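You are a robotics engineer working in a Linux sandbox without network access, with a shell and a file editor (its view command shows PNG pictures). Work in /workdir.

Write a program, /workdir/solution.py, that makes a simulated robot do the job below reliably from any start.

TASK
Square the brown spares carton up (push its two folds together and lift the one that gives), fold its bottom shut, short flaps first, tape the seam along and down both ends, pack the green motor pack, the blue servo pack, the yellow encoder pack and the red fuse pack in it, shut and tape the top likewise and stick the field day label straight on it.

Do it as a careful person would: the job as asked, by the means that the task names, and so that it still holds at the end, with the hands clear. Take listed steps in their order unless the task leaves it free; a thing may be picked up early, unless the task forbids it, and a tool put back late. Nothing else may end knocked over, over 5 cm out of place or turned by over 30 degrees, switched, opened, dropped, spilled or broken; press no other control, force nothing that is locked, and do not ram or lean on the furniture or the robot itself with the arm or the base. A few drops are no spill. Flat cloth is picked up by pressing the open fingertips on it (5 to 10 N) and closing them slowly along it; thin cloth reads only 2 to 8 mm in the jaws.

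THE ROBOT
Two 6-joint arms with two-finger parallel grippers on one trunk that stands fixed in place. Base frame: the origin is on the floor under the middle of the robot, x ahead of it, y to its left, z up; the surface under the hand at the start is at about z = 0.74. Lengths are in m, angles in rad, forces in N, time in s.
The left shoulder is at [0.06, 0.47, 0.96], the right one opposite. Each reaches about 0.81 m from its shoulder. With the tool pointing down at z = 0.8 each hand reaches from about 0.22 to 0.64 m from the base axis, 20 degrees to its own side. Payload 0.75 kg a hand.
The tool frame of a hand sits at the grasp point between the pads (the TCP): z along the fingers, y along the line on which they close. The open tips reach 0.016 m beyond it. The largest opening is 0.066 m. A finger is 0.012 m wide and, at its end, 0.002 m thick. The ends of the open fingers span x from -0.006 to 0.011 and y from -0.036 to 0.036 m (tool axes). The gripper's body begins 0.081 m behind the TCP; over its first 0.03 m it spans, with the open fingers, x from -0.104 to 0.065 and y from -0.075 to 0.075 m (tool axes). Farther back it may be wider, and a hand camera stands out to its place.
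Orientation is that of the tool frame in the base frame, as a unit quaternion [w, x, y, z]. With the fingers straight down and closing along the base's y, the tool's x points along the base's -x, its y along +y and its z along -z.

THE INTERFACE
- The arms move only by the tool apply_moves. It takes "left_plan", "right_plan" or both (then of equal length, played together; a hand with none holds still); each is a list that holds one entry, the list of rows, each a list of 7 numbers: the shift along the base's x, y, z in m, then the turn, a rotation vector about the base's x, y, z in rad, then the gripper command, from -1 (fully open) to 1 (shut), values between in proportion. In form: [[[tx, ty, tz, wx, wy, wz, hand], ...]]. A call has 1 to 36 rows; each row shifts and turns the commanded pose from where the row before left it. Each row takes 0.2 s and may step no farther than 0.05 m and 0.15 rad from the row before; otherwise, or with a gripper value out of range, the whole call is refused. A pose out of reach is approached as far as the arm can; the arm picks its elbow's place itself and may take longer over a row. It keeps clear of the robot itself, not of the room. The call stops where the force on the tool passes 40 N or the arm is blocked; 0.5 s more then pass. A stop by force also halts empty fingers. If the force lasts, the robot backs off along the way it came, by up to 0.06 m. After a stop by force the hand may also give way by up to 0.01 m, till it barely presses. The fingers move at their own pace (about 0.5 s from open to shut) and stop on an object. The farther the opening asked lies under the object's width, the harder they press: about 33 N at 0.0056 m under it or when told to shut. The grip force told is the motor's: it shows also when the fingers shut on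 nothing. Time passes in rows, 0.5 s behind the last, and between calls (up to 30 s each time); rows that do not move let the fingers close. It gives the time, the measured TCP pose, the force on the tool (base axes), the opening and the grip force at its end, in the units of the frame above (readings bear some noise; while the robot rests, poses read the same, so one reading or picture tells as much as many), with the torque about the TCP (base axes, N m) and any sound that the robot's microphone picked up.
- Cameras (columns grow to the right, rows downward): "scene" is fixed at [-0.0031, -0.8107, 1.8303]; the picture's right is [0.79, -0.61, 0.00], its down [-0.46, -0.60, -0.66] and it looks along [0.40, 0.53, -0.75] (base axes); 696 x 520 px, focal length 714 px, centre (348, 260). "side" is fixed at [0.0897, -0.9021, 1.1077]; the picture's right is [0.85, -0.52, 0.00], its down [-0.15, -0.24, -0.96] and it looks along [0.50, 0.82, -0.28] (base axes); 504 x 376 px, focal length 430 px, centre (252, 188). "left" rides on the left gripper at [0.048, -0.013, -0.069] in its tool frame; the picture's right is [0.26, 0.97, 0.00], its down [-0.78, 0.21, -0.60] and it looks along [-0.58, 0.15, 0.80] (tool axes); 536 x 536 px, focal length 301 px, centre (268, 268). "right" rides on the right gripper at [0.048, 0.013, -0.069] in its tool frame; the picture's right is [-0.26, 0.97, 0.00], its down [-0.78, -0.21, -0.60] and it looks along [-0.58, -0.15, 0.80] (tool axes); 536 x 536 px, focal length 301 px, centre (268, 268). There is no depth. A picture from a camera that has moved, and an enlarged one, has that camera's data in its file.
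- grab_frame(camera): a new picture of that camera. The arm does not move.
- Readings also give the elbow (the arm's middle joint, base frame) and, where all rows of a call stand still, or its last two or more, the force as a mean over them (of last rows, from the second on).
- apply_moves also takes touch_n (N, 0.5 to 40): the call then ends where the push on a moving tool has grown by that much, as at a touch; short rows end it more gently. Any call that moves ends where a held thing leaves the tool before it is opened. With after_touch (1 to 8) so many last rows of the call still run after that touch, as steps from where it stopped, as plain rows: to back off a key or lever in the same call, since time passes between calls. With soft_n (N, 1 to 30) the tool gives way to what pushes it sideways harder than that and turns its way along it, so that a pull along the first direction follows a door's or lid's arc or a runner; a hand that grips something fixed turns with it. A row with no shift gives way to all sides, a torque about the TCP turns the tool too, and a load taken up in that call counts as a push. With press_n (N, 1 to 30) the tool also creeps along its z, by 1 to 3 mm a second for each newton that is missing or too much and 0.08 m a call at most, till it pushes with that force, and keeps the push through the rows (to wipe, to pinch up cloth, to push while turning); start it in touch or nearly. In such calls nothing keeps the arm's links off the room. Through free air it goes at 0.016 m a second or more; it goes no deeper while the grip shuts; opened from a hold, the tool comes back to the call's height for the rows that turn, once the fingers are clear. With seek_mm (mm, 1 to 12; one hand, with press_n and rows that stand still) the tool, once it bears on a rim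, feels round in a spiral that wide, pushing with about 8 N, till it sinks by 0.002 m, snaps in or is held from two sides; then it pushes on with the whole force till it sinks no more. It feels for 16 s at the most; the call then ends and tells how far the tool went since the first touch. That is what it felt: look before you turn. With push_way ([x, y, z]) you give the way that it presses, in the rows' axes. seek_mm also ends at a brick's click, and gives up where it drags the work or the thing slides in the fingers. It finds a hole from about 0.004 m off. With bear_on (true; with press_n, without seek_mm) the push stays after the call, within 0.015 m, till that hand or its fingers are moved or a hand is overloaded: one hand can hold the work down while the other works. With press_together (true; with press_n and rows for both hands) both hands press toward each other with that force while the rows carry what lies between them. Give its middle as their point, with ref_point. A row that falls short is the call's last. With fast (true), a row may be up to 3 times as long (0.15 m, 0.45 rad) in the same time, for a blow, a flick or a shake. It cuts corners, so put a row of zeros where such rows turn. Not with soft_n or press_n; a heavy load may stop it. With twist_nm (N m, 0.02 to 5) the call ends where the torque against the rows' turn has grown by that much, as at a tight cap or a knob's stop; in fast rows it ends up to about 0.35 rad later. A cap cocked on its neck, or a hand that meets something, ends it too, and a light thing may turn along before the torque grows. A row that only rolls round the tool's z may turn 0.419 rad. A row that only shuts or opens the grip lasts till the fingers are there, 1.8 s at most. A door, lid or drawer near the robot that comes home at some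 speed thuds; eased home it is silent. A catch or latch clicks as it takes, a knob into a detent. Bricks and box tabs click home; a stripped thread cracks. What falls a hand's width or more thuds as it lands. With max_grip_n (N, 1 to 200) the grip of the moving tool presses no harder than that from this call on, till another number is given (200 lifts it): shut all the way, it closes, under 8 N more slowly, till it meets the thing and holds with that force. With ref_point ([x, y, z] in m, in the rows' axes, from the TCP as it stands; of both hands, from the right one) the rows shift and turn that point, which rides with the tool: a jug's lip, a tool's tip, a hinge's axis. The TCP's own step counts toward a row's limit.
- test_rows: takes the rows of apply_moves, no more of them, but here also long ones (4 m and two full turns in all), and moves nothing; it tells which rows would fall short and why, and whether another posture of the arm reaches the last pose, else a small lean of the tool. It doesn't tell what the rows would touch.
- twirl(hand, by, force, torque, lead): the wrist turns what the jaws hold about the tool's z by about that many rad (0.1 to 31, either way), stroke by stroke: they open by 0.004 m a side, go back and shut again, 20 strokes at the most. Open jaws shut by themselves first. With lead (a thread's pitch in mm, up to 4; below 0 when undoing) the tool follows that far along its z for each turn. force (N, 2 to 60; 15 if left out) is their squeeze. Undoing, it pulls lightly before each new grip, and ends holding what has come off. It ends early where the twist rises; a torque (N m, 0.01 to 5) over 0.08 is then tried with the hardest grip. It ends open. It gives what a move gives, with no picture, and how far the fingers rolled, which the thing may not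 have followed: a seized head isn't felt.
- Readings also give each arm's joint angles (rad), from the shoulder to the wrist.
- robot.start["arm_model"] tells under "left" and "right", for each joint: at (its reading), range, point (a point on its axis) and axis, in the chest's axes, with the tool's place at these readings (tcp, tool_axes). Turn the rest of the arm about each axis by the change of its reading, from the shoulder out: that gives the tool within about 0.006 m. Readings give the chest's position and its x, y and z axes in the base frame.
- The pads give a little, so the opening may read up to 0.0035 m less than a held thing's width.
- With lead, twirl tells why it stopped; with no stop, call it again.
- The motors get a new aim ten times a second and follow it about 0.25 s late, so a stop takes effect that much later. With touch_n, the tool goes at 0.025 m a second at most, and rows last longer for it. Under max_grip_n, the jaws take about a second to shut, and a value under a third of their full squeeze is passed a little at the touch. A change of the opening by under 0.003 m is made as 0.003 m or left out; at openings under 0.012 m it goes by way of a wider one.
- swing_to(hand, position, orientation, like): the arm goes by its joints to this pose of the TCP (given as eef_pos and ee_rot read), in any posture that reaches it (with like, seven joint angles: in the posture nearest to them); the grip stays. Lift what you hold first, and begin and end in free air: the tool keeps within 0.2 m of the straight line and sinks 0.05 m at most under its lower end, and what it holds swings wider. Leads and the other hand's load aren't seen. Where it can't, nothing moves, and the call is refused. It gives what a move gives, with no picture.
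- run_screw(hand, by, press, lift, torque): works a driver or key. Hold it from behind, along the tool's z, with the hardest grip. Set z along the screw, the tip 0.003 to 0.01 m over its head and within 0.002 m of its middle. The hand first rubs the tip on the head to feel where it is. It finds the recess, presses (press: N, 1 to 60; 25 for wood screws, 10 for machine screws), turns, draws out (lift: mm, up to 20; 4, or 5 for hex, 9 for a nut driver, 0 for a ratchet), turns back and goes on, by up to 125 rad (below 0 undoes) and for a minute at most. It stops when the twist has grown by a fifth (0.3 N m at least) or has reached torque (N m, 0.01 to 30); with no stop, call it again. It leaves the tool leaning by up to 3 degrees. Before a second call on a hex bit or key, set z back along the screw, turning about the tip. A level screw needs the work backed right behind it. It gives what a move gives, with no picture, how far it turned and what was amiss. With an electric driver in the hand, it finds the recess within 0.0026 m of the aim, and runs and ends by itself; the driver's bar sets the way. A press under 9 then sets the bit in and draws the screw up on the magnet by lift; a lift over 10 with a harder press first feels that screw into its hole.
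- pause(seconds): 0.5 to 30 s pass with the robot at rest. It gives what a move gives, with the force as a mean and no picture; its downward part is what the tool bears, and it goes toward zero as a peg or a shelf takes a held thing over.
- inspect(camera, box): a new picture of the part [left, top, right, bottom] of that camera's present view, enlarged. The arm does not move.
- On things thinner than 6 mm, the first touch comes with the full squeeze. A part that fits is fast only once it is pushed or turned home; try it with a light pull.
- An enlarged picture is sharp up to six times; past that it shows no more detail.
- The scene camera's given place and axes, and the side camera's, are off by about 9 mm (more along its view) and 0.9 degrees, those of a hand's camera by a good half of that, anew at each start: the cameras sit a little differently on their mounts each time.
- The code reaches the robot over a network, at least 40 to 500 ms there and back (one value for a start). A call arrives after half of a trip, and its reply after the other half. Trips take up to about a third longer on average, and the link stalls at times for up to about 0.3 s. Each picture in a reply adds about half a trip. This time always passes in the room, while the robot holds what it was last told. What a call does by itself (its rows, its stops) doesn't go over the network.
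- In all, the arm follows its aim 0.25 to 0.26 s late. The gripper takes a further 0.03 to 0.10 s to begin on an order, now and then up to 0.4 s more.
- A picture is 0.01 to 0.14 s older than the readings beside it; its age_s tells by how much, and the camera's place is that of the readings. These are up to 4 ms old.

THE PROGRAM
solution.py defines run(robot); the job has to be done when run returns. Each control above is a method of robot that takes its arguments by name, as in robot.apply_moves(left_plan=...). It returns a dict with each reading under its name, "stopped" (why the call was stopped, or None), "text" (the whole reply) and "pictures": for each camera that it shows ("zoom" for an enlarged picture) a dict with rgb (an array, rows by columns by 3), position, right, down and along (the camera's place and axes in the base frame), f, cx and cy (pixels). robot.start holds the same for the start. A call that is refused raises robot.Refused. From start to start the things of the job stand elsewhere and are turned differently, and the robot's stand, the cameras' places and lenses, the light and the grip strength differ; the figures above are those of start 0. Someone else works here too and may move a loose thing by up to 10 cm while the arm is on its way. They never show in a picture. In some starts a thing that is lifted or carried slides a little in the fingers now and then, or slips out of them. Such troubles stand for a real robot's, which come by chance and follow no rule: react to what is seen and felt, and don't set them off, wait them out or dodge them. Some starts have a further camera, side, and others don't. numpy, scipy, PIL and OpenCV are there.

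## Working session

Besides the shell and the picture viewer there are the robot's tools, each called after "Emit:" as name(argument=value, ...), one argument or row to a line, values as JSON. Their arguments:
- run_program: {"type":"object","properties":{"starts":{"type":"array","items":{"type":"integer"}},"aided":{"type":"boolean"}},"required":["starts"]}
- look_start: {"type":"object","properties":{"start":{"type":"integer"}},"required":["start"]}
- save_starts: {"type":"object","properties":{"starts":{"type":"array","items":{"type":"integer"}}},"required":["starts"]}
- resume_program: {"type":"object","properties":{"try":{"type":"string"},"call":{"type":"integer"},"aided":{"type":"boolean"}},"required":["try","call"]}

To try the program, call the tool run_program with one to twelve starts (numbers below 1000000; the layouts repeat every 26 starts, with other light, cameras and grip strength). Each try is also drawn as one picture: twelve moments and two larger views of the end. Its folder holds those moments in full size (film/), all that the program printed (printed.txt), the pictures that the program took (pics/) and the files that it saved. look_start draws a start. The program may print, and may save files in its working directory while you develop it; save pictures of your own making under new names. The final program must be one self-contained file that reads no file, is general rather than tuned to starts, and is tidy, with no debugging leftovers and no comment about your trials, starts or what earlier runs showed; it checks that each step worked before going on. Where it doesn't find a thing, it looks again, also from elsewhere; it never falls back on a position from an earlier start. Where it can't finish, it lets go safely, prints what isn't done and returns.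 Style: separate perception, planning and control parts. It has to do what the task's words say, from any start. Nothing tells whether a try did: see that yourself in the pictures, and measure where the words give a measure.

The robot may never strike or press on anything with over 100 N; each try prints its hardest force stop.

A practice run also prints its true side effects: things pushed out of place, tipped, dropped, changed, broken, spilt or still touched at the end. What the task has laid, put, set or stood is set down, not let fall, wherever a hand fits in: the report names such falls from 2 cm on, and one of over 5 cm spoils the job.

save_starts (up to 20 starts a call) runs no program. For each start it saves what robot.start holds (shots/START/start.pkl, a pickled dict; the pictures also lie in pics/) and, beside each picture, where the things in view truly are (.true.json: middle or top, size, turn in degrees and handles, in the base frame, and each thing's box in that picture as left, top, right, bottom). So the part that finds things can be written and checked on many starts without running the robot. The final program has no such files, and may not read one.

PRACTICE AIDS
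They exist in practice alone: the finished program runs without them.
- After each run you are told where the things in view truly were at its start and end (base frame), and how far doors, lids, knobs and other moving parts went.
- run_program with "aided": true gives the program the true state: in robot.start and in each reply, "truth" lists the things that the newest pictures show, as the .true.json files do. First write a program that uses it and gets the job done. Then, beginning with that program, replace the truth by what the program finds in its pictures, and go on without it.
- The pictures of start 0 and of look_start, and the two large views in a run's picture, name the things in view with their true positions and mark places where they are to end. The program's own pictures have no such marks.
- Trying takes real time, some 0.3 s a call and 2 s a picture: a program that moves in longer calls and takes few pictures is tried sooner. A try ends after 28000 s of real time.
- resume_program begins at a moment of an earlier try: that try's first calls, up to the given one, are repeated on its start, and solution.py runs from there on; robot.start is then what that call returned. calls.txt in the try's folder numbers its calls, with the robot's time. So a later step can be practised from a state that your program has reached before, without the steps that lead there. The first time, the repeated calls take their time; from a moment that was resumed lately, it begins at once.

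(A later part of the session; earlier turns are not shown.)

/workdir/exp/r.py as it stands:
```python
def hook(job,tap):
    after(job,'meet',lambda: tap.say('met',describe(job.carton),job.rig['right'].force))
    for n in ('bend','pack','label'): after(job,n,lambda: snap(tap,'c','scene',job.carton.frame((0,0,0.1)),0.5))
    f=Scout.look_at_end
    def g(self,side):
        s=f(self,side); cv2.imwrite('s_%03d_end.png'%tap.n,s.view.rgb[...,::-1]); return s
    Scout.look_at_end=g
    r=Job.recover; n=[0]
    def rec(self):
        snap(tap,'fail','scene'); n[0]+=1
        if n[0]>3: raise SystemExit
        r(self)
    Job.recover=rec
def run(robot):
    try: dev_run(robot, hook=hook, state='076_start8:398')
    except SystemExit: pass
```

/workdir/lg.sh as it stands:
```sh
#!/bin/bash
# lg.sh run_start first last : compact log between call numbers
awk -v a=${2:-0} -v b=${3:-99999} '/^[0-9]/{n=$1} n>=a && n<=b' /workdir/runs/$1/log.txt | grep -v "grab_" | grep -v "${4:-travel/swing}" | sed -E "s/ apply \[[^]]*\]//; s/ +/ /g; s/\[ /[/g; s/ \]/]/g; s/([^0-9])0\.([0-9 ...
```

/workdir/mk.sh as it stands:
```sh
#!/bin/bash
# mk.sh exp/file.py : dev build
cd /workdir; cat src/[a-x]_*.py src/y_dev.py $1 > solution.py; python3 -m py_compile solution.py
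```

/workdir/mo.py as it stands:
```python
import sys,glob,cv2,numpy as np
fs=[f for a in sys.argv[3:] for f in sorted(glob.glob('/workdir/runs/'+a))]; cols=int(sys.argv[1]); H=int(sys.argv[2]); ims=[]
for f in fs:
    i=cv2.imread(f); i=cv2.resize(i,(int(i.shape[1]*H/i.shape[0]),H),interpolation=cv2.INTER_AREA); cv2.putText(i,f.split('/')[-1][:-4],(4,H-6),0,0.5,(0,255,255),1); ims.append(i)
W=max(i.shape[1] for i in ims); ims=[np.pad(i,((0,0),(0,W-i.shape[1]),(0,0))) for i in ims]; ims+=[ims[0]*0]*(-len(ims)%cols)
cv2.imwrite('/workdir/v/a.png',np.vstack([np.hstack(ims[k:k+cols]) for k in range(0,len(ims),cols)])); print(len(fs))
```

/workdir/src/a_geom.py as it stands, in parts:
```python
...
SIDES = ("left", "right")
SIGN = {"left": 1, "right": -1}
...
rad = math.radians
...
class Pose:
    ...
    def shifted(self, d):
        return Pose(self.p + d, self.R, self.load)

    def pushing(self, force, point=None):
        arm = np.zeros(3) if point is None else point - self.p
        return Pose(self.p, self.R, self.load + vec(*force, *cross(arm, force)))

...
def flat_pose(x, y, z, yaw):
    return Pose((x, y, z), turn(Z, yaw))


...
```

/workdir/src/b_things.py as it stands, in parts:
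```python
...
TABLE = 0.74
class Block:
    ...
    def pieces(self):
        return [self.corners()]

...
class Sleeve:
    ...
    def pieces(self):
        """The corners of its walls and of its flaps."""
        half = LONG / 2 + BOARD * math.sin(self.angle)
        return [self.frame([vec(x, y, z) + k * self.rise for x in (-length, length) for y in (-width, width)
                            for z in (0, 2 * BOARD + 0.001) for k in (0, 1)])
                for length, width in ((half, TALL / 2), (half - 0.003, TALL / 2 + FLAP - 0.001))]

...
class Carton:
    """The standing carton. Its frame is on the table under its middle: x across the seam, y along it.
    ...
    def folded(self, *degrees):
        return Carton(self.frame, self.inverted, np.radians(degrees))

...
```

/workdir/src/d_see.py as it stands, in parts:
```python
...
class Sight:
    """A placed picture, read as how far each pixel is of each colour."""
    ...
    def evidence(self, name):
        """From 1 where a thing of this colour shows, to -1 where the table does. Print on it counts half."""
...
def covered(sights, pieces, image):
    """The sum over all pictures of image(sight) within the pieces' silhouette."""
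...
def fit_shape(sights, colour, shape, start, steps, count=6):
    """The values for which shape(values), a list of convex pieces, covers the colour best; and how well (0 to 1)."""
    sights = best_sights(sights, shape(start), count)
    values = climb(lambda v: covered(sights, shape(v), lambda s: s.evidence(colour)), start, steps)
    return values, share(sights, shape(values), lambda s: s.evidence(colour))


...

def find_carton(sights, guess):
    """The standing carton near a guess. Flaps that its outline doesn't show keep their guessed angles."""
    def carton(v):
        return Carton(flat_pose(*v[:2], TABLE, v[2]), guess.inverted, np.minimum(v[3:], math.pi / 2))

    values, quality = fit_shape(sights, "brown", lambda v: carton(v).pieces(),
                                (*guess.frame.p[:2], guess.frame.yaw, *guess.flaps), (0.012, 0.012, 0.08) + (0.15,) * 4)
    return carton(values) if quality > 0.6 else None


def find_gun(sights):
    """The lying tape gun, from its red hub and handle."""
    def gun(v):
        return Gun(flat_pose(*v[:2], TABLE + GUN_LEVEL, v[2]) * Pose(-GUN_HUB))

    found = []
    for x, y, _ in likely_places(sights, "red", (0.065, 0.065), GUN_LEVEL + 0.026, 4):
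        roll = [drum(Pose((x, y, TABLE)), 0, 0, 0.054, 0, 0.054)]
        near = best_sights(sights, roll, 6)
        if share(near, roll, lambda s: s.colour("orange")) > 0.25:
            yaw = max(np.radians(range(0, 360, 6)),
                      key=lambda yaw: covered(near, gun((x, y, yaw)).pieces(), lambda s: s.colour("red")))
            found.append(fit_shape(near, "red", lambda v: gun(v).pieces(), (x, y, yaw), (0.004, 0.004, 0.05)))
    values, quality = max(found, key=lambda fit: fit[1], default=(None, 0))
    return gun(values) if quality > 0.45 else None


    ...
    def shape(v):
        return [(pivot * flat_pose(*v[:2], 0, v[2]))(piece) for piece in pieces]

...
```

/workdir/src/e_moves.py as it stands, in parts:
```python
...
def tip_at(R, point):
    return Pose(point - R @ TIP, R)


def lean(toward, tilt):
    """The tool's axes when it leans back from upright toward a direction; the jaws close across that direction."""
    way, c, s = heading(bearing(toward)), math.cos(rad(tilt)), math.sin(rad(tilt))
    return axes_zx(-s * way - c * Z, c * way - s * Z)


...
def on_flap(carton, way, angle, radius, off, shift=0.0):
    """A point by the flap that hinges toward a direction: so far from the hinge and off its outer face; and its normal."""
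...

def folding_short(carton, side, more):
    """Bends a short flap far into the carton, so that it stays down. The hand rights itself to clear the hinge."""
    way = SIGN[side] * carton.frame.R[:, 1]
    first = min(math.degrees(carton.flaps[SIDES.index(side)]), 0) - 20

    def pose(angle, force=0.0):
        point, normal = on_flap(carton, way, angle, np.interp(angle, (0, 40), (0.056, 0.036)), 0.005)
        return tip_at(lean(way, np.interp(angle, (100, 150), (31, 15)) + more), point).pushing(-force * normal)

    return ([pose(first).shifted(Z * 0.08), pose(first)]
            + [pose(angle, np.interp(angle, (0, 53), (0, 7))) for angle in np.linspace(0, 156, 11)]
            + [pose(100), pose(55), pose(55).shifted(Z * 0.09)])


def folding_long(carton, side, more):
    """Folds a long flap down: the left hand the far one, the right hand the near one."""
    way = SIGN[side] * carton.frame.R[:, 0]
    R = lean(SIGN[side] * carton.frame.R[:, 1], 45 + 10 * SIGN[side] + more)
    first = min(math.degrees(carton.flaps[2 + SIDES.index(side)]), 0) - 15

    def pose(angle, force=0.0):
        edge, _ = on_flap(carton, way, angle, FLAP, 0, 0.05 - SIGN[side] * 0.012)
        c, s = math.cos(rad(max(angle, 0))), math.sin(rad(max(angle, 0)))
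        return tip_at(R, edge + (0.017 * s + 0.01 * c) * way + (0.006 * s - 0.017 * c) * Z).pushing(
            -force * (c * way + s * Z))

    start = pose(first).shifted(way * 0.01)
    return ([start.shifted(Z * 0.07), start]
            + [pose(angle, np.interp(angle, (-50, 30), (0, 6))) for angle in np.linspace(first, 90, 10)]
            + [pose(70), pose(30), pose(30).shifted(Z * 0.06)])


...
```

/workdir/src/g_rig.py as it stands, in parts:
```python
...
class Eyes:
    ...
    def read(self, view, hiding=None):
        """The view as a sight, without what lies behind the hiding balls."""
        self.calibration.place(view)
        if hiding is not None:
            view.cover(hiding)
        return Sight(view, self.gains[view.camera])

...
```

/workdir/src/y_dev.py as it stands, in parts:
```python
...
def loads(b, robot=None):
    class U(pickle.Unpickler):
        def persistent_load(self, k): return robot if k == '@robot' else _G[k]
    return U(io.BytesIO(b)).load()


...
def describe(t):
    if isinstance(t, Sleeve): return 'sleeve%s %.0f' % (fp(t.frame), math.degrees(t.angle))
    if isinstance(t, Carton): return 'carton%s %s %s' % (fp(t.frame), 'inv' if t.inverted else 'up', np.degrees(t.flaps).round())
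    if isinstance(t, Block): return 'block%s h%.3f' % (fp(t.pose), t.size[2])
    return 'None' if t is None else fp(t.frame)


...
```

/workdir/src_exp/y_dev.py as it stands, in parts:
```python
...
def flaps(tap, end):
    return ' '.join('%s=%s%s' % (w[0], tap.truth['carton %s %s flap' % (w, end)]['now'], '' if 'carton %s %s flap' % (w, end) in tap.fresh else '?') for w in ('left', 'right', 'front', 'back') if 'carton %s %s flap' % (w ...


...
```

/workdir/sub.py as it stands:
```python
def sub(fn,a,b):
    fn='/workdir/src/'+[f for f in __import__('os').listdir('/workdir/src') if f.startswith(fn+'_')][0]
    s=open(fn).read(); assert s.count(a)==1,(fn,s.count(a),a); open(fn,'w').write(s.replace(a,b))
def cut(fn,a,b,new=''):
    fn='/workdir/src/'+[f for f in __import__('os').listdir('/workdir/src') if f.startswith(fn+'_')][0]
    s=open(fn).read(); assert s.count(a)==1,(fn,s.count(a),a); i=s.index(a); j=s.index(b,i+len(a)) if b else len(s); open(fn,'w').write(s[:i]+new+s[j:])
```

```bash
cd /workdir; cat > /tmp/ed1.py <<'EOF'
from sub import *
cut('e', 'def folding_short(', 'def folding_long(', '''def folding_short(carton, side, more):
    """Bends a short flap far into the carton, so that it stays down. The hand rights itself to clear the hinge.

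    The light carton would slide, so the right hand backs it till the left flap is down, and then the left hand holds it.
    """
    way = SIGN[side] * carton.frame.R[:, 1]
    first = min(math.degrees(carton.flaps[SIDES.index(side)]), 0) - 20

    def pose(angle, force=0.0, radius=None, off=0.005):
        point, normal = on_flap(carton, way, angle, radius or np.interp(angle, (0, 40), (0.056, 0.036)), off)
        return tip_at(lean(way, np.interp(angle, (100, 150), (31, 15)) + more), point).pushing(-force * normal)

    down = [pose(angle, np.interp(angle, (0, 53), (0, 7))) for angle in np.linspace(0, 80, 6)]
    if side == "left":
        begun = [pose(first).shifted(Z * 0.08), pose(first), pose(first)] + down + down[-1:] * 8
    else:
        beside, backing = pose(0, 0, -0.012, 0.026), pose(0, 1, -0.012)
        begun = [pose(first).shifted(Z * 0.08), pose(first), beside] + [backing] * 6 + [beside, pose(first)] + down
    return (begun + [pose(angle, 7) for angle in np.linspace(95, 156, 5)]
            + [pose(100), pose(55), pose(55).shifted(Z * 0.09)])


''')
cut('d', 'def find_carton(', 'def find_gun(', '''def find_carton(sights, guess):
    """The standing carton near a guess. Flaps that its outline doesn't show keep about their guessed angles."""
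    def carton(v):
        return Carton(flat_pose(*v[:2], TABLE, v[2]), guess.inverted, np.minimum(v[3:], math.pi / 2))

    def fitted(start):
        return fit_shape(sights, "brown", lambda v: carton(v).pieces(), start, (0.012, 0.012, 0.08) + (0.15,) * 4)

    def score(v):
        return covered(sights, carton(v).pieces(), lambda s: s.evidence("brown"))

    values, quality = fitted((*guess.frame.p[:2], guess.frame.yaw, *guess.flaps))
    for flap in np.eye(7)[3:]:
        trial = max((values + flap * (rad(angle) - values) for angle in range(-90, 91, 20)), key=score)
        if score(trial) > 1.01 * score(values):
            values, quality = fitted(trial)
    return carton(values) if quality > 0.6 else None


''')
EOF
python3 /tmp/ed1.py; ls runs/078_start8 | head -80; cat st.py; cat t25.py
```

```text
calls.txt
f_417_find_carton.pkl
f_420_find_pack.pkl
f_431_find_pack.pkl
f_433_find_pack.pkl
f_448_find_pack.pkl
f_453_find_carton.pkl
f_456_find_pack.pkl
f_473_find_pack.pkl
f_486_find_pack.pkl
f_492_find_carton.pkl
f_495_find_pack.pkl
f_511_find_pack.pkl
f_526_find_pack.pkl
f_532_find_carton.pkl
f_535_find_pack.pkl
f_554_find_pack.pkl
f_568_find_pack.pkl
f_574_find_carton.pkl
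f_578_find_pack.pkl
f_621_find_carton.pkl
film
film.png
log.txt
pics
printed.txt
s_418_c.png
s_426_fail.png
s_471_c.png
s_509_c.png
s_551_c.png
s_593_c.png
s_606_fail.png
s_633_fail.png
s_650_fail.png
solution.py
state_07_398.pkl
state_08_418.pkl
state_08_429.pkl
state_08_453.pkl
state_09_471.pkl
state_09_492.pkl
state_10_509.pkl
state_10_532.pkl
state_11_551.pkl
state_11_574.pkl
state_12_593.pkl
state_12_610.pkl
state_12_637.pkl
exec(open('lib.py').read())
import sys,time
class Refused(Exception): pass
def state(s):
    fn,=glob.glob('/workdir/runs/%s/state_*_%s.pkl'%tuple(s.split(':')))
    return loads(open(fn,'rb').read())[1]
exec(open('lib.py').read())
import sys
ims=[]
for fn in sys.argv[1:]:
    f,=glob.glob('runs/%s/f_%03d_*.pkl'%(fn.split(':')[0],int(fn.split(':')[1])))[-1:]
    V,a,r=loads(open(f,'rb').read())
    for v,g in V:
        im=(255*(v.rgb/255.)**0.75).astype(np.uint8)
        if r is not None:
            for p in r.pieces():
                cv2.polylines(im,[cv2.convexHull(v.project(p).round().astype(np.int32))],True,(255,0,255),1)
        cv2.putText(im,fn.split(':')[1]+v.camera,(5,20),0,0.7,(255,255,0),2); ims.append(cv2.resize(im,(int(im.shape[1]*400/im.shape[0]),400),interpolation=cv2.INTER_AREA))
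out(ims,cols=min(len(ims),4))
```

```bash
cd /workdir; sed -i "s/state='076_start8:398'/state='078_start8:593'/" exp/r.py; ./mk.sh exp/r.py; cat > t32.py <<'EOF'
exec(open('lib.py').read())
import sys,time
for f in sorted(glob.glob('runs/07[68]_start8/f_*_find_carton.pkl')+glob.glob('runs/06[23]_start8/f_*_find_carton.pkl')):
    V,a,r=loads(open(f,'rb').read()); S=[Sight(v,g) for v,g in V]
    t0=time.time(); n=find_carton(S,a[0]); t=time.time()-t0
    n2=find_carton(S,a[0].folded(90,90,90,90)); n3=find_carton(S,a[0].folded(0,0,0,0))
    print(f[5:],len(S),'guess',np.degrees(a[0].flaps).round(),'old',np.degrees(r.flaps).round() if r else None,'new',describe(n),'%.1fs'%t,'|',n2 and np.degrees(n2.flaps).round(),n3 and np.degrees(n3.flaps).round())
EOF
python3 t32.py; grep -h find_carton runs/078_start8/log.txt
```

```text
062_start8/f_256_find_carton.pkl 2 guess [0. 0. 0. 0.] old [23.  6. -0. -1.] new carton(0.370 -0.203 25.6) inv [23.  6. -0. -1.] 0.1s | [19.  9.  0. -1.] [23.  6. -0. -1.]
062_start8/f_275_find_carton.pkl 2 guess [90. 90. -0. -1.] old [90. 90. -1. -1.] new carton(0.371 -0.201 27.4) inv [90. 90. -1. -1.] 0.1s | [ 1. 62. -0. -2.] [ 0. 69.  0. -2.]
063_start8/f_275_find_carton.pkl 2 guess [90. 90. -0. -1.] old [90. 90.  0. -3.] new carton(0.372 -0.204 26.7) inv [90. 90.  0. -3.] 0.1s | [25. 63.  0. -4.] [-1. 69.  0. -3.]
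063_start8/f_294_find_carton.pkl 2 guess [90. 90. 52. 52.] old [84. 78. 43. 58.] new carton(0.376 -0.201 34.7) inv [84. 78. 43. 58.] 0.2s | [82. 35. 84. 84.] [82. 38. 43.  9.]
076_start8/f_348_find_carton.pkl 2 guess [90. 90. 90. 90.] old [81. 86. 90. 89.] new carton(0.380 -0.204 37.0) inv [81. 86. 90. 89.] 0.1s | [81. 86. 90. 89.] [80. 86. 90. 16.]
076_start8/f_371_find_carton.pkl 2 guess [81. 86. 90. 89.] old [80. 84. 90. 75.] new carton(0.370 -0.203 27.9) inv [80. 84. 90. 75.] 0.1s | [80. 84. 90. 74.] [80. 84. 90. 46.]
076_start8/f_397_find_carton.pkl 2 guess [0. 0. 0. 0.] old [ 9.  2.  2. -7.] new carton(0.373 -0.197 23.9) up [ 9.  2.  2. -7.] 0.1s | [ 9.  2.  2. -7.] [ 9.  2.  2. -7.]
078_start8/f_417_find_carton.pkl 2 guess [  9.   2. -60. -60.] old [ 10.   0. -69. -68.] new carton(0.365 -0.193 21.4) up [ 10.   0. -69. -68.] 0.1s | [ 10.   0. -70. -68.] [ 10.   0. -68. -67.]
078_start8/f_453_find_carton.pkl 2 guess [ 10.   0. -69. -68.] old [ 11.   1. -70. -68.] new carton(0.365 -0.192 21.4) up [ 11.   1. -70. -68.] 0.1s | [ 11.   0. -70. -69.] [ 11.   1. -71. -68.]
078_start8/f_492_find_carton.pkl 2 guess [ 11.   1. -70. -68.] old [  8.   0. -69. -68.] new carton(0.365 -0.191 21.3) up [  8.   0. -69. -68.] 0.1s | [  8.   0. -69. -68.] [  8.   1. -68. -68.]
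078_start8/f_532_find_carton.pkl 2 guess [  8.   0. -69. -68.] old [  7.   0. -71. -69.] new carton(0.370 -0.188 22.0) up [  7.   0. -71. -69.] 0.1s | [  8.   0. -71. -69.] [  8.   0. -71. -69.]
078_start8/f_574_find_carton.pkl 2 guess [  7.   0. -71. -69.] old [  7.   1. -70. -70.] new carton(0.369 -0.188 22.0) up [  7.   1. -70. -70.] 0.1s | [  8.   0. -68. -66.] [  7.   1. -72. -69.]
078_start8/f_621_find_carton.pkl 2 guess [  7.   1. -70. -70.] old [ 31.  11. -67. -67.] new carton(0.356 -0.158 20.8) up [ 31.  11. -67. -67.] 0.1s | [  4.  11. -67. -66.] [ 31.  11. -70. -68.]
# find_carton  carton(0.365 -0.193 21.4) up [ 10.   0. -69. -68.] 0.2s TRUE in [0.362, -0.187, 0.748] y-69.0 tNone bb=90 bt=-65 bw=92 ft=-72 lb=89 lt=13 lw=87 rt=0 rw=87
# find_carton  carton(0.365 -0.192 21.4) up [ 11.   1. -70. -68.] 0.1s TRUE in [0.362, -0.187, 0.748] y-69.0 tNone bb=90 bt=-65 bw=92 ft=-72 lb=89 lt=13 lw=87 rt=0 rw=87
# find_carton  carton(0.365 -0.191 21.3) up [  8.   0. -69. -68.] 0.1s TRUE in [0.362, -0.185, 0.748] y-69.0 tNone bb=90 bt=-65 bw=92 ft=-72 lb=89 lt=11 lw=87 rt=0 rw=87
# find_carton  carton(0.370 -0.188 22.0) up [  7.   0. -71. -69.] 0.1s TRUE in [0.365, -0.184, 0.748] y-68.0 tNone bb=90 bt=-65 bw=92 ft=-72 lb=89 lt=10 lw=87 rt=0 rw=87
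# find_carton  carton(0.369 -0.188 22.0) up [  7.   1. -70. -70.] 0.1s TRUE in [0.365, -0.184, 0.748] y-68.0 tNone bb=90 bt=-65 bw=92 ft=-72 lb=89 lt=10 lw=87 rt=0 rw=87
# find_carton  carton(0.356 -0.158 20.8) up [ 31.  11. -67. -67.] 0.1s TRUE bt=-65 bw=92 fb=90 ft=-72 lb=89 lt=71 lw=87 rb=89 rt=7 rw=87
```

Emit:
resume_program(
  try="078_start8",
  call=593,
  aided=true,
)

```text
start 8: the program ran to its end; ended at 1542 s after 178 calls; force stops 0; side effects: none; picture: runs/079_start8/film.png
truly, at the start (base frame, m): brown spares carton middle [0.383, -0.287, 0.742], turned -7.0 degrees; green motor pack middle [0.329, 0.038, 0.76], turned -167.0 degrees; brown spares carton inside top [0.377, -0.331, 0.818], turned -7.0 degrees; blue servo pack middle [0.58, -0.101, 0.757], turned 53.0 degrees; yellow encoder pack middle [0.421, -0.121, 0.759], turned 109.0 degrees; red fuse pack middle [0.402, 0.117, 0.752], turned 161.0 degrees; field day label middle [0.501, 0.013, 0.815], turned -90.0 degrees; brown spares carton left bottom flap middle [0.337, -0.367, 0.748], turned to 0.0 degrees (shut 90.0, open 0.0); brown spares carton front bottom flap middle [0.371, -0.375, 0.742], turned to 0.0 degrees (shut 90.0, open 0.0); brown spares carton left wall middle [0.348, -0.282, 0.748], turned to 2.0 degrees (shut 90.0, open 0.0); brown spares carton back bottom flap middle [0.52, -0.394, 0.751], turned to 0.0 degrees (shut 90.0, open 0.0); brown spares carton back wall middle [0.532, -0.306, 0.751], turned to 178.0 degrees (shut 90.0, open 0.0); brown spares carton left top flap middle [0.359, -0.198, 0.748], turned to 0.0 degrees (shut 90.0, open 0.0); brown spares carton right bottom flap middle [0.555, -0.395, 0.744], turned to -0.0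 degrees (shut 90.0, open 0.0); brown spares carton front top flap middle [0.394, -0.199, 0.742], turned to 0.0 degrees (shut 90.0, open 0.0); red tape gun middle [0.433, -0.629, 0.769], turned 15.0 degrees
truly, at the end (base frame, m): brown spares carton middle [0.403, -0.174, 0.792], turned -92.0 degrees; blue servo pack middle [0.294, -0.179, 0.762], turned 88.0 degrees; field day label middle [0.293, -0.169, 0.845], turned 174.0 degrees; brown spares carton right top flap middle [0.322, -0.249, 0.837], turned to 93.8 degrees (shut 90.0, open 0.0); brown spares carton right wall middle [0.323, -0.287, 0.792], turned to 87.6 degrees (shut 90.0, open 0.0); brown spares carton back top flap middle [0.287, -0.177, 0.843], turned to 90.4 degrees (shut 90.0, open 0.0); brown spares carton front top flap middle [0.364, -0.173, 0.843], turned to 90.3 degrees (shut 90.0, open 0.0); brown spares carton back wall middle [0.249, -0.176, 0.792], turned to 92.4 degrees (shut 90.0, open 0.0); brown spares carton right bottom flap middle [0.322, -0.249, 0.745], turned to 89.7 degrees (shut 90.0, open 0.0); brown spares carton left top flap middle [0.329, -0.101, 0.837], turned to 93.8 degrees (shut 90.0, open 0.0); parcel tape roll middle [0.53, 0.23, 0.764], turned 90.0 degrees; brown spares carton left wall middle [0.329, -0.063, 0.792], turned to 87.6 degrees (shut 90.0, open 0.0); red tape gun middle [0.436, -0.627, 0.769], turned 15.0 degrees
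truly, parts that move: brown spares carton left bottom flap turns from 90 (shut) to 0 (open) degrees: 0 at the start, 0 to 89.9 on the way, 89.7 at the end; brown spares carton front bottom flap turns from 90 (shut) to 0 (open) degrees: 0 at the start, 0 to 90.2 on the way, 90 at the end; brown spares carton left wall turns from 90 (shut) to 0 (open) degrees: 2 at the start, 2 to 87.6 on the way, 87.6 at the end; brown spares carton back bottom flap turns from 90 (shut) to 0 (open) degrees: 0 at the start, 0 to 0 on the way, 0 at the end; brown spares carton back wall turns from 90 (shut) to 0 (open) degrees: 178 at the start, 92.4 to 178 on the way, 92.4 at the end; brown spares carton left top flap turns from 90 (shut) to 0 (open) degrees: 0 at the start, 0 to 155 on the way, 93.8 at the end; brown spares carton right bottom flap turns from 90 (shut) to 0 (open) degrees: -0 at the start, -0 to 89.9 on the way, 89.7 at the end; brown spares carton front top flap turns from 90 (shut) to 0 (open) degrees: 0 at the start, -125.4 to 90.5 on the way, 90.3 at the end
done 771 1541.6
```

View /workdir/runs/079_start8/film.png

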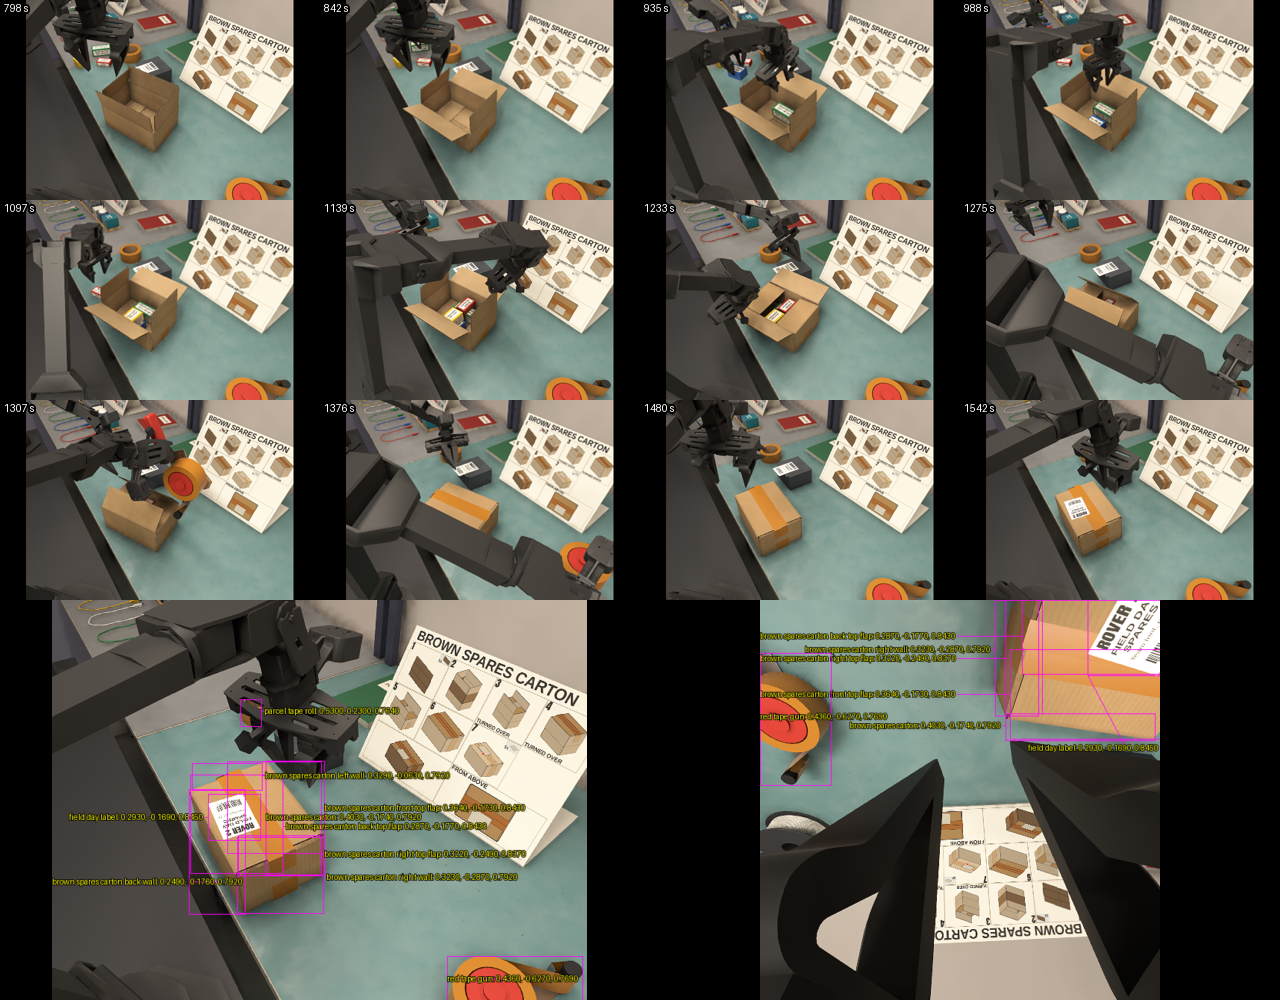

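```bash
cd /workdir; python3 mo.py 3 420 "079_start8/s_*"; W=210 ./lg.sh 079_start8 593 771 "travel/swing\|travel/set_jaws\|settle\|inspe\|grab_" | cut -c1-210 | head -90
```

```text
5
602 1141s g/bend/reach |l p[.315 -.058 .907] e[-1 -1 1] f[1 -1 1] g20 |r p[.421 -.321 .906] e[-1 -1 0] f[0 0 2] g20
605 1151s fold/g/bend |l p[.34 -.109 .86] e[2 2 -6] f[-1 3 6] g20 |r p[.41 -.294 .895] e[1 -8 -2] f[3 -5 4] g20
606 1155s fold/g/bend |l p[.336 -.1 .827] e[2 1 2] f[4 -9 2] g20 |r p[.399 -.269 .825] e[-5 6 0] f[-6 8 14] g20
607 pause {'seconds': 10} 1166s g/bend/pause |l p[.337 -.1 .827] e[3 1 2] f[5 -12 4] g20 |r p[.399 -.269 .824] e[-5 7 -1] f[-7 7 13] g20
608 1169s fold/g/bend |l p[.334 -.105 .964] e[-1 -1 -5] f[1 -1 -3] g20 |r p[.404 -.274 .968] e[1 -1 -2] f[1 1 -2] g20
# find_carton carton(.368 -.183 21.7) up [90. 90. -71. -69.] .2s TRUE bt=-65 bw=92 fb=90 ft=-72 lb=89 lt=94 lw=87 rb=89 rt=94 rw=87
625 1195s slide/carry/reach |l p[.311 -.044 .842] e[-1 0 1] f[-1 4 3] g45 |r p[.425 -.324 .841] e[2 -2 0] f[-3 0 3] g45
628 1200s arrange/slide/carry |l p[.326 -.062 .832] e[5 2 1] f[-6 18 0] g45 |r p[.415 -.307 .833] e[0 -5 1] f[5 -12 3] g45
629 1203s arrange/slide/carry |l p[.324 -.081 .832] e[8 3 1] f[-7 18 4] g45 |r p[.426 -.321 .833] e[1 -5 2] f[0 -11 2] g45
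630 1204s arrange/slide/carry |l p[.323 -.082 .832] e[7 2 3] f[-8 19 3] g45 |r p[.425 -.321 .833] e[1 -5 3] f[1 -11 7] g45
631 1207s arrange/slide/carry |l p[.296 -.049 .999] e[-3 -1 -2] f[0 0 -4] g45 |r p[.442 -.353 .998] e[1 0 -3] f[1 0 -2] g45
# find_carton carton(.372 -.198 23.9) up [90. 90. -70. -70.] .2s TRUE bt=-65 bw=92 ft=-72 lb=89 lt=93 lw=87 rb=89 rt=94 rw=87
647 1234s g/bend/reach |l p[.513 -.083 .85] e[4 2 5] f[1 -1 2] g0 |r p[.191 -.219 .846] e[-2 -2 -2] f[-3 -1 2] g0
650 1243s fold/g/bend |l p[.37 -.144 .862] e[1 3 0] f[3 0 16] g0 |r p[.33 -.156 .864] e[-2 -1 0] f[-7 -9 13] g0
651 pause {'seconds': 8} 1252s g/bend/pause |l p[.371 -.143 .862] e[2 3 0] f[2 0 15] g0 |r p[.331 -.156 .865] e[-2 -1 0] f[-8 -8 13] g0
652 1255s fold/g/bend |l p[.404 -.13 .965] e[0 0 -5] f[1 0 -3] g0 |r p[.298 -.17 .972] e[1 0 0] f[0 0 -2] g0
# find_carton carton(.372 -.199 26.7) up [77. 90. 41. 41.] .3s TRUE bt=43 bw=92 ft=39 lb=89 lt=93 lw=87 rb=89 rt=93 rw=87
# STEP 13 taping its top 659
# find_gun (.435 -.625 16.6) .2s 
666 1277s tape/take_gun/reach |r p[.403 -.653 .795] e[-1 0 -1] f[1 -1 2] g52
669 1281s attempt/tape/take_gun |r p[.406 -.654 .763] e[1 -2 2] f[-4 1 5] g52
670 1282s tape/take_gun/set_jaws |r p[.408 -.656 .764] e[4 -4 3] f[-1 1 2] g22
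671 1286s attempt/tape/take_gun |r p[.406 -.655 .932] e[1 -3 1] f[1 0 -7] g22
# find_held_gun (.435 -.316 -65.2) .2s 
681 1310s attempt/tape/run_tape |l p[.349 -.154 .916] e[-3 -2 5] f[0 0 2] g66
682 1312s attempt/tape/run_tape |l p[.349 -.151 .862] e[-2 1 0] f[2 -1 19] g66
683 1314s tape/run_tape/reach |r p[.431 -.301 .975] e[3 -3 5] f[0 0 -3] g22
686 1318s g/meet/roll |r p[.423 -.285 .971] e[3 -3 1] f[0 -9 -2] g22
# met carton(.371 -.198 26.7) up [90. 90. 90. 90.] [-.2 -8.9 -2.3]
687 1325s tape/run_tape/roll |r p[.373 -.188 1.024] e[1 -1 -3] f[0 -3 7] g22 || heard: rip, rip, rip
688 1327s attempt/tape/run_tape |l p[.347 -.142 .887] e[1 1 -5] f[4 -6 -3] g66
689 1329s tape/run_tape/set_jaws |l p[.347 -.142 .888] e[0 0 -4] f[1 -3 -2] g0
690 1332s attempt/tape/run_tape |l p[.397 -.116 .861] e[1 2 1] f[-3 1 17] g0
691 1339s tape/run_tape/roll |r p[.273 .012 .972] e[2 -2 -3] f[1 -5 3] g22 || heard: rip, rip, rip, rip
692 1344s tape/run_tape/roll |r p[.252 .052 .95] e[0 -2 8] f[0 0 -2] g22 || heard: rip
694 1346s g/meet/roll |r p[.251 .047 .937] e[-4 0 -6] f[-2 12 -5] g22 || heard: rip
# met carton(.372 -.199 26.7) up [90. 90. 90. 90.] [-2.4 12. -5.4]
695 1354s tape/run_tape/roll |r p[.278 .003 .967] e[2 -1 7] f[0 -5 -3] g22 || heard: rip, snap, rip, snap
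696 1357s attempt/tape/run_tape |l p[.397 -.117 .941] e[1 1 -4] f[0 0 -3] g0
697 1362s tape/run_tape/roll |r p[.418 -.277 1.079] e[1 0 4] f[3 4 -4] g22
701 1377s tape/return_gun/reach |r p[.404 -.657 .8] e[1 0 2] f[0 0 -2] g22
703 1381s attempt/tape/return_gun |r p[.406 -.658 .767] e[2 -1 4] f[-2 1 1] g22
704 1382s attempt/tape/return_gun |r p[.404 -.658 .763] e[1 -1 2] f[2 -1 11] g22
705 1384s tape/return_gun/set_jaws |r p[.405 -.658 .764] e[2 -1 3] f[1 -1 0] g52
706 1387s attempt/tape/return_gun |r p[.403 -.659 .932] e[0 -2 -1] f[0 -1 -2] g52
# find_carton carton(.372 -.198 26.6) up [80. 90. 90. 89.] .2s TRUE bt=90 bw=92 ft=90 lt=93 lw=87 rt=93 rw=87
# STEP 14 sticking the label on 716
# find_feeder None .1s 
# find_feeder (.505 .010 -1.1) .1s 
730 1439s slide/carry/reach |l p[.307 -.062 .842] e[2 1 1] f[0 3 2] g45 |r p[.437 -.332 .847] e[-2 -2 2] f[1 0 2] g45
733 1444s label/slide/carry |l p[.316 -.082 .833] e[1 1 2] f[-8 18 3] g45 |r p[.426 -.316 .834] e[-2 -6 -1] f[7 -12 0] g45
734 1449s label/slide/carry |l p[.333 -.051 .834] e[3 1 3] f[-2 13 2] g45 |r p[.327 -.309 .835] e[-3 -4 0] f[3 -14 -3] g45
735 1450s label/slide/carry |l p[.334 -.051 .833] e[4 1 3] f[-4 16 3] g45 |r p[.328 -.309 .832] e[-2 -4 -1] f[0 -14 1] g45
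736 1453s label/slide/carry |l p[.33 -.012 1.] e[0 -1 -1] f[0 1 -2] g45 |r p[.329 -.347 1.005] e[-1 -1 0] f[0 0 -2] g45
# find_carton carton(.326 -.177 -1.7) up [89. 90. 90. 90.] .1s TRUE bt=90 bw=92 ft=90 lt=93 lw=87 rt=93 rw=87
# find_feeder (.506 .009 -1.3) .1s 
751 1482s g/label/reach |l p[.425 .026 .818] e[0 -1 1] f[-1 3 3] g30
753 1485s g/label/reach |l p[.464 .018 .818] e[1 2 0] f[-3 4 2] g30
755 1487s g/label/set_jaws |l p[.466 .015 .826] e[3 -1 9] f[-5 7 9] g0
756 1495s attempt/g/label |l p[.381 .017 .955] e[-2 -1 -3] f[-1 0 -3] g0
760 1508s g/label/reach |l p[.301 -.155 .912] e[0 0 2] f[1 -1 2] g0
762 1512s attempt/g/label |l p[.302 -.137 .86] e[0 -1 2] f[0 0 3] g0
765 1521s attempt/g/label |r p[.291 -.188 .865] e[-3 -3 4] f[-6 -10 28] g29
766 1522s g/label/set_jaws |l p[.303 -.136 .858] e[2 0 0] f[1 -2 2] g8
767 1528s attempt/g/label |l p[.303 -.065 .931] e[0 0 -4] f[3 -4 -1] g8
768 1534s attempt/g/label |r p[.293 -.148 .956] e[-2 0 0] f[0 1 -3] g30
# STEP 15 clearing the hands 769
```

View /workdir/v/a.png

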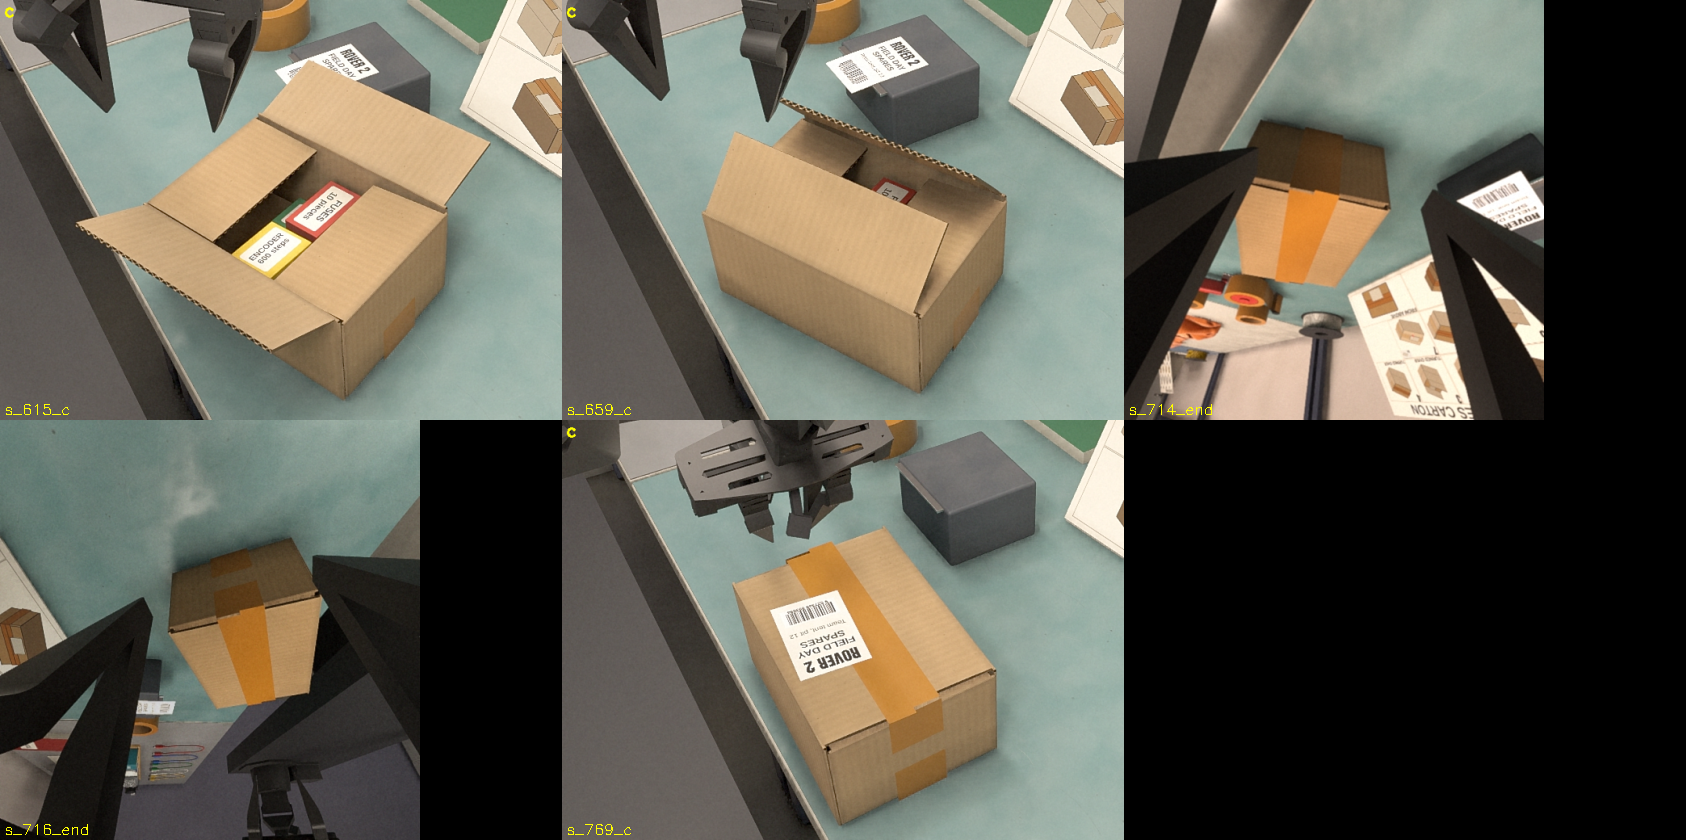

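```bash
cd /workdir; ls runs/079_start8/pics | tail -12; ls v | head -30; ls runs/079_start8/film; python3 - <<'EOF'
import cv2,glob,numpy as np
fs=sorted(glob.glob('runs/079_start8/film/*'))
im=cv2.imread(fs[10]); print(fs[10],im.shape)
h,w=im.shape[:2]
c=im[int(h*0.05):int(h*0.72),int(w*0.55):]
cv2.imwrite('v/a.png',cv2.resize(c,None,fx=3,fy=3,interpolation=cv2.INTER_CUBIC))
EOF
```

```text
803_left.json
803_left.png
806_right.json
806_right.png
808_left.json
808_left.png
811_left.json
811_left.png
812_scene.json
812_scene.png
831_zoom.json
831_zoom.png
a.png
b.png
lay0.png
lay1.png
00_798s.png
01_842s.png
02_935s.png
03_988s.png
04_1097s.png
05_1139s.png
06_1233s.png
07_1275s.png
08_1307s.png
09_1376s.png
10_1480s.png
11_1542s.png
runs/079_start8/film/10_1480s.png (400, 640, 3)
```

View /workdir/v/a.png

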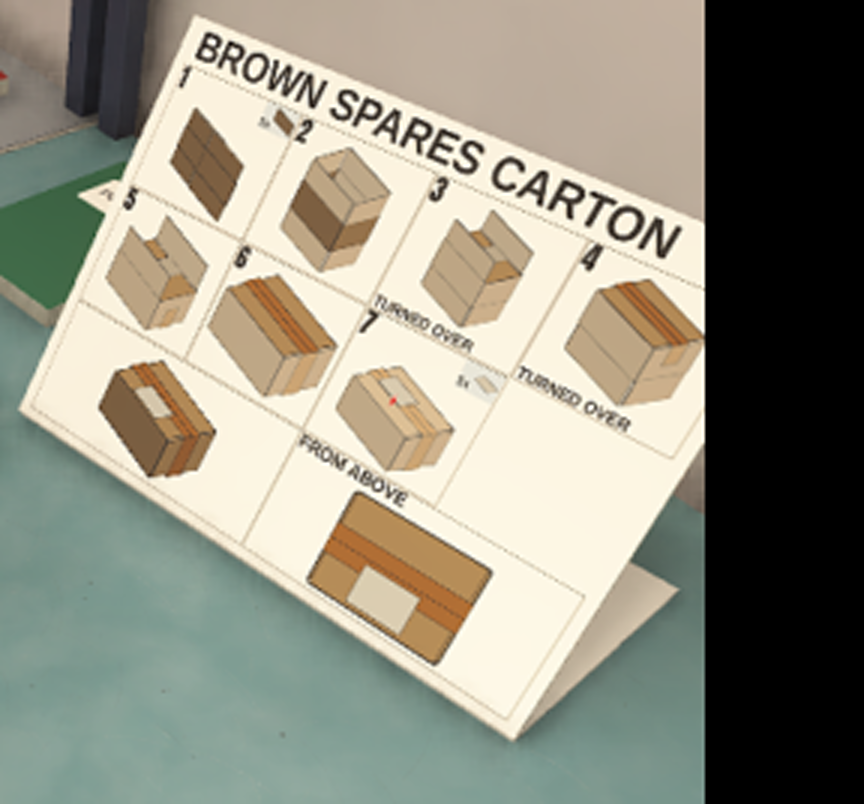

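```bash
cd /workdir; cat dry.sh; cat dry.py; cat lib.py; ls sv* shots 2>/dev/null | head -40
```

```text
cd /workdir; export OMP_NUM_THREADS=1 OPENBLAS_NUM_THREADS=1; python3 dry2.py ${1:-0 2 3 5 8 9} > /tmp/a.txt 2>&1 & python3 dry2.py ${2:-11 12 13 17 20 24} > /tmp/b.txt 2>&1; wait; cat /tmp/a.txt /tmp/b.txt | cut -c1-260
"""dry.py START|RUNDIR:CALL : runs solution.py against a kinematics-only stand-in."""
import sys,os,pickle,json,glob,runpy,io,contextlib,traceback
import numpy as np
from scipy.spatial.transform import Rotation
G=runpy.run_path('/workdir/solution.py')
class Fake:
    class Refused(Exception): pass
    def __init__(s,arg):
        if ':' in arg:
            d,n=arg.split(':'); d=glob.glob('/workdir/runs/%s*'%d)[0]; st=int(d.split('start')[1].split('_')[0])%26
            s.start=pickle.load(open('/workdir/shots/%d/start.pkl'%st,'rb')); T={}
            for l in open(d+'/recs.jsonl'):
                r=json.loads(l)
                if r['n']>int(n): break
                s.start.update(r['read'])
                for t in r['truth'] or []: T[t['name']]=t
        else:
            st=int(arg); s.start=pickle.load(open('/workdir/shots/%d/start.pkl'%st,'rb')); T={}
            for f in glob.glob('/workdir/shots/%d/pics/*.true.json'%st):
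                for t in json.load(open(f))['things']: T[t['name']]=t
        s.start['truth']=list(T.values()); s.start['dry']=True; s.r=dict(s.start)
        s.m={h:G['ArmModel'](s.start['arm_model'][h],np.array(s.start['chest position'])) for h in ('left','right')}
    def _set(s,h,P,q):
        x,y,z,w=Rotation.from_matrix(P.R).as_quat(); s.r[h+'_eef_pos']=list(P.p); s.r[h+'_ee_rot']=[w,x,y,z]
        s.r[h+'_joint angles']=list(np.insert(q,2,0))
    def apply_moves(s,**k):
        s.r=dict(s.r)
        for h in s.m:
            if h+'_plan' not in k: continue
            w,x,y,z=s.r[h+'_ee_rot']; P=G['Pose'](s.r[h+'_eef_pos'],Rotation.from_quat([x,y,z,w]).as_matrix())
            q=np.delete(s.r[h+'_joint angles'],2)
            for row in k[h+'_plan'][0]:
                assert np.linalg.norm(row[:3])<=0.05 and np.linalg.norm(row[3:6])<=0.15,row
                P=G['Pose'](P.p+row[:3],G['from_rotvec'](row[3:6])@P.R); q2=s.m[h].follow([P],q)[0]
                if np.abs(q2-q).max()>0.5: print('!! jump',h,q.round(2),q2.round(2),file=sys.stderr)
                q=q2; s.r[h+'_finger_gap']=(1-row[6])*0.033
            s._set(h,P,q)
        s.r['time_s']+=0.5+0.2*len(next(v for a,v in k.items() if a.endswith('_plan'))[0])
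        return s.r
    def swing_to(s,hand,position,orientation,like=None):
        s.r=dict(s.r); w,x,y,z=orientation; s._set(hand,G['Pose'](position,Rotation.from_quat([x,y,z,w]).as_matrix()),np.delete(like,2)); return s.r
    def pause(s,**k): return s.r
    def grab_frame(s,camera): return {'pictures':{camera:s.start['pictures'][camera]},'stopped':None}
    def inspect(s,camera,box): return {'pictures':{'zoom':s.start['pictures'][camera]},'stopped':None}
os.makedirs('/tmp/dry',exist_ok=True); os.chdir('/tmp/dry')
f=Fake(sys.argv[1]); buf=io.StringIO()
try:
    with contextlib.redirect_stdout(buf if len(sys.argv)<3 else sys.stdout): G['run'](f)
    print('dry ok, t=%.0f'%f.r['time_s'])
except Exception:
    print(buf.getvalue()[-400:]); print(''.join(l for l in traceback.format_exc().splitlines(True) if not l.strip().startswith(('~','^')))[-1200:])
import glob,re
for f in sorted(glob.glob('/workdir/src/[a-y]_*.py')): exec(open(f).read())
def gridded(im,hx,hy,step,every=0.01,c=(0,0)):
    im=im.copy()
    for x in np.arange(math.ceil((c[0]-hx)/every)*every,c[0]+hx,every):
        u=int(round((x-c[0]+hx)/step)); cv2.line(im,(u,0),(u,8),(255,255,0),1); cv2.putText(im,'%d'%round(x*1000),(u-10,20),0,0.33,(255,255,0))
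        for y in np.arange(math.ceil((c[1]-hy)/every)*every,c[1]+hy,every):
            v=int(round((hy-y+c[1])/step)); im[max(v-1,0):v+1,max(u-1,0):u+1]=(255,255,0); cv2.putText(im,'%d'%round(y*1000),(0,v+3),0,0.33,(255,255,0))
    return im
def out(ims,fn='/workdir/v/a.png',cols=None):
    H=max(i.shape[0] for i in ims); W=max(i.shape[1] for i in ims); cols=cols or len(ims)
    ims=[np.pad(i if i.ndim==3 else np.dstack([i]*3),((0,H-i.shape[0]),(0,W-i.shape[1]),(0,0))) for i in ims]; ims+=[ims[0]*0]*(-len(ims)%cols)
    cv2.imwrite(fn,np.vstack([np.hstack(ims[k:k+cols]) for k in range(0,len(ims),cols)])[...,::-1])
def truth(st):
    T={}
    for f in glob.glob('/workdir/shots/%d/pics/*.true.json'%st):
        for t in json.load(open(f))['things']: T[t['name'].replace('brown spares ','')]=t
    return T
def start(st): return pickle.load(open('/workdir/shots/%d/start.pkl'%st,'rb'))
SH=vec(0.006,0,0)
SIZE={'green motor pack':PACKS['green'],'blue servo pack':PACKS['blue'],'yellow encoder pack':PACKS['yellow'],'red fuse pack':PACKS['red']}
from types import SimpleNamespace as NS
SV=[0,2,3,5,8,9,11,12,13,17,20,24]
def survey(st,cal=True):
    S=pickle.load(open('/workdir/runs/056_start%d/shots.pkl'%st,'rb')); s=start(st)
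    V=[View(x['pic'],x['camera'],NS(read=x['read'],reported=Pose(*x['reported']),gap=0.066) if x['read'] is not None else None) for x in S]
    C=Calibration({h:Arm(h,s).model for h in SIDES})
    if cal:
        C.errors=pickle.load(open('/workdir/cal/e%d.pkl'%st,'rb'))
        for v in V: C.place(v)
    return V,C
def flat_truth(st):
    T=truth(st)['carton inside']; y=rad(T['yaw']); R=turn(Z,y)
    return Pose(vec(T['top'][0],T['top'][1],0.74)+R@vec(0.075,0.045,0)+SH,R)
def pack_truth(st,n):
    t=truth(st).get(n)
    return None if t is None else flat_pose(*t['centre'],rad(t['yaw'])).shifted(SH)
def vis(v,P):
    u=v.project(P); ok=(u>2).all(-1)&(u<np.array(v.rgb.shape[1::-1])-3).all(-1)&(v.pose.inv()(P)[...,2]>0.02); ui=u[ok].round().astype(int); ok2=v.clear[ui[:,1],ui[:,0]]>0
    return v.rgb[ui[ok2,1],ui[ok2,0]].astype(float)

def sights(st):
    V,C=survey(st); g={c:white_balance([v for v in V if v.camera==c]) for c in C.CAMERAS}
    return [Sight(v,g[v.camera]) for v in V]
def draw(im,v,pieces,col=(255,0,255)):
    for p in pieces:
        if (v.pose.inv()(p)[:,2]>0.01).all(): cv2.polylines(im,[cv2.convexHull((v.project(p)*16).astype(np.int32))],True,col,1,cv2.LINE_AA,4)
    return im
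shots:
0
1
10
11
12
13
14
15
16
17
18
19
2
20
21
22
23
24
25
3
4
5
6
7
8
9
```

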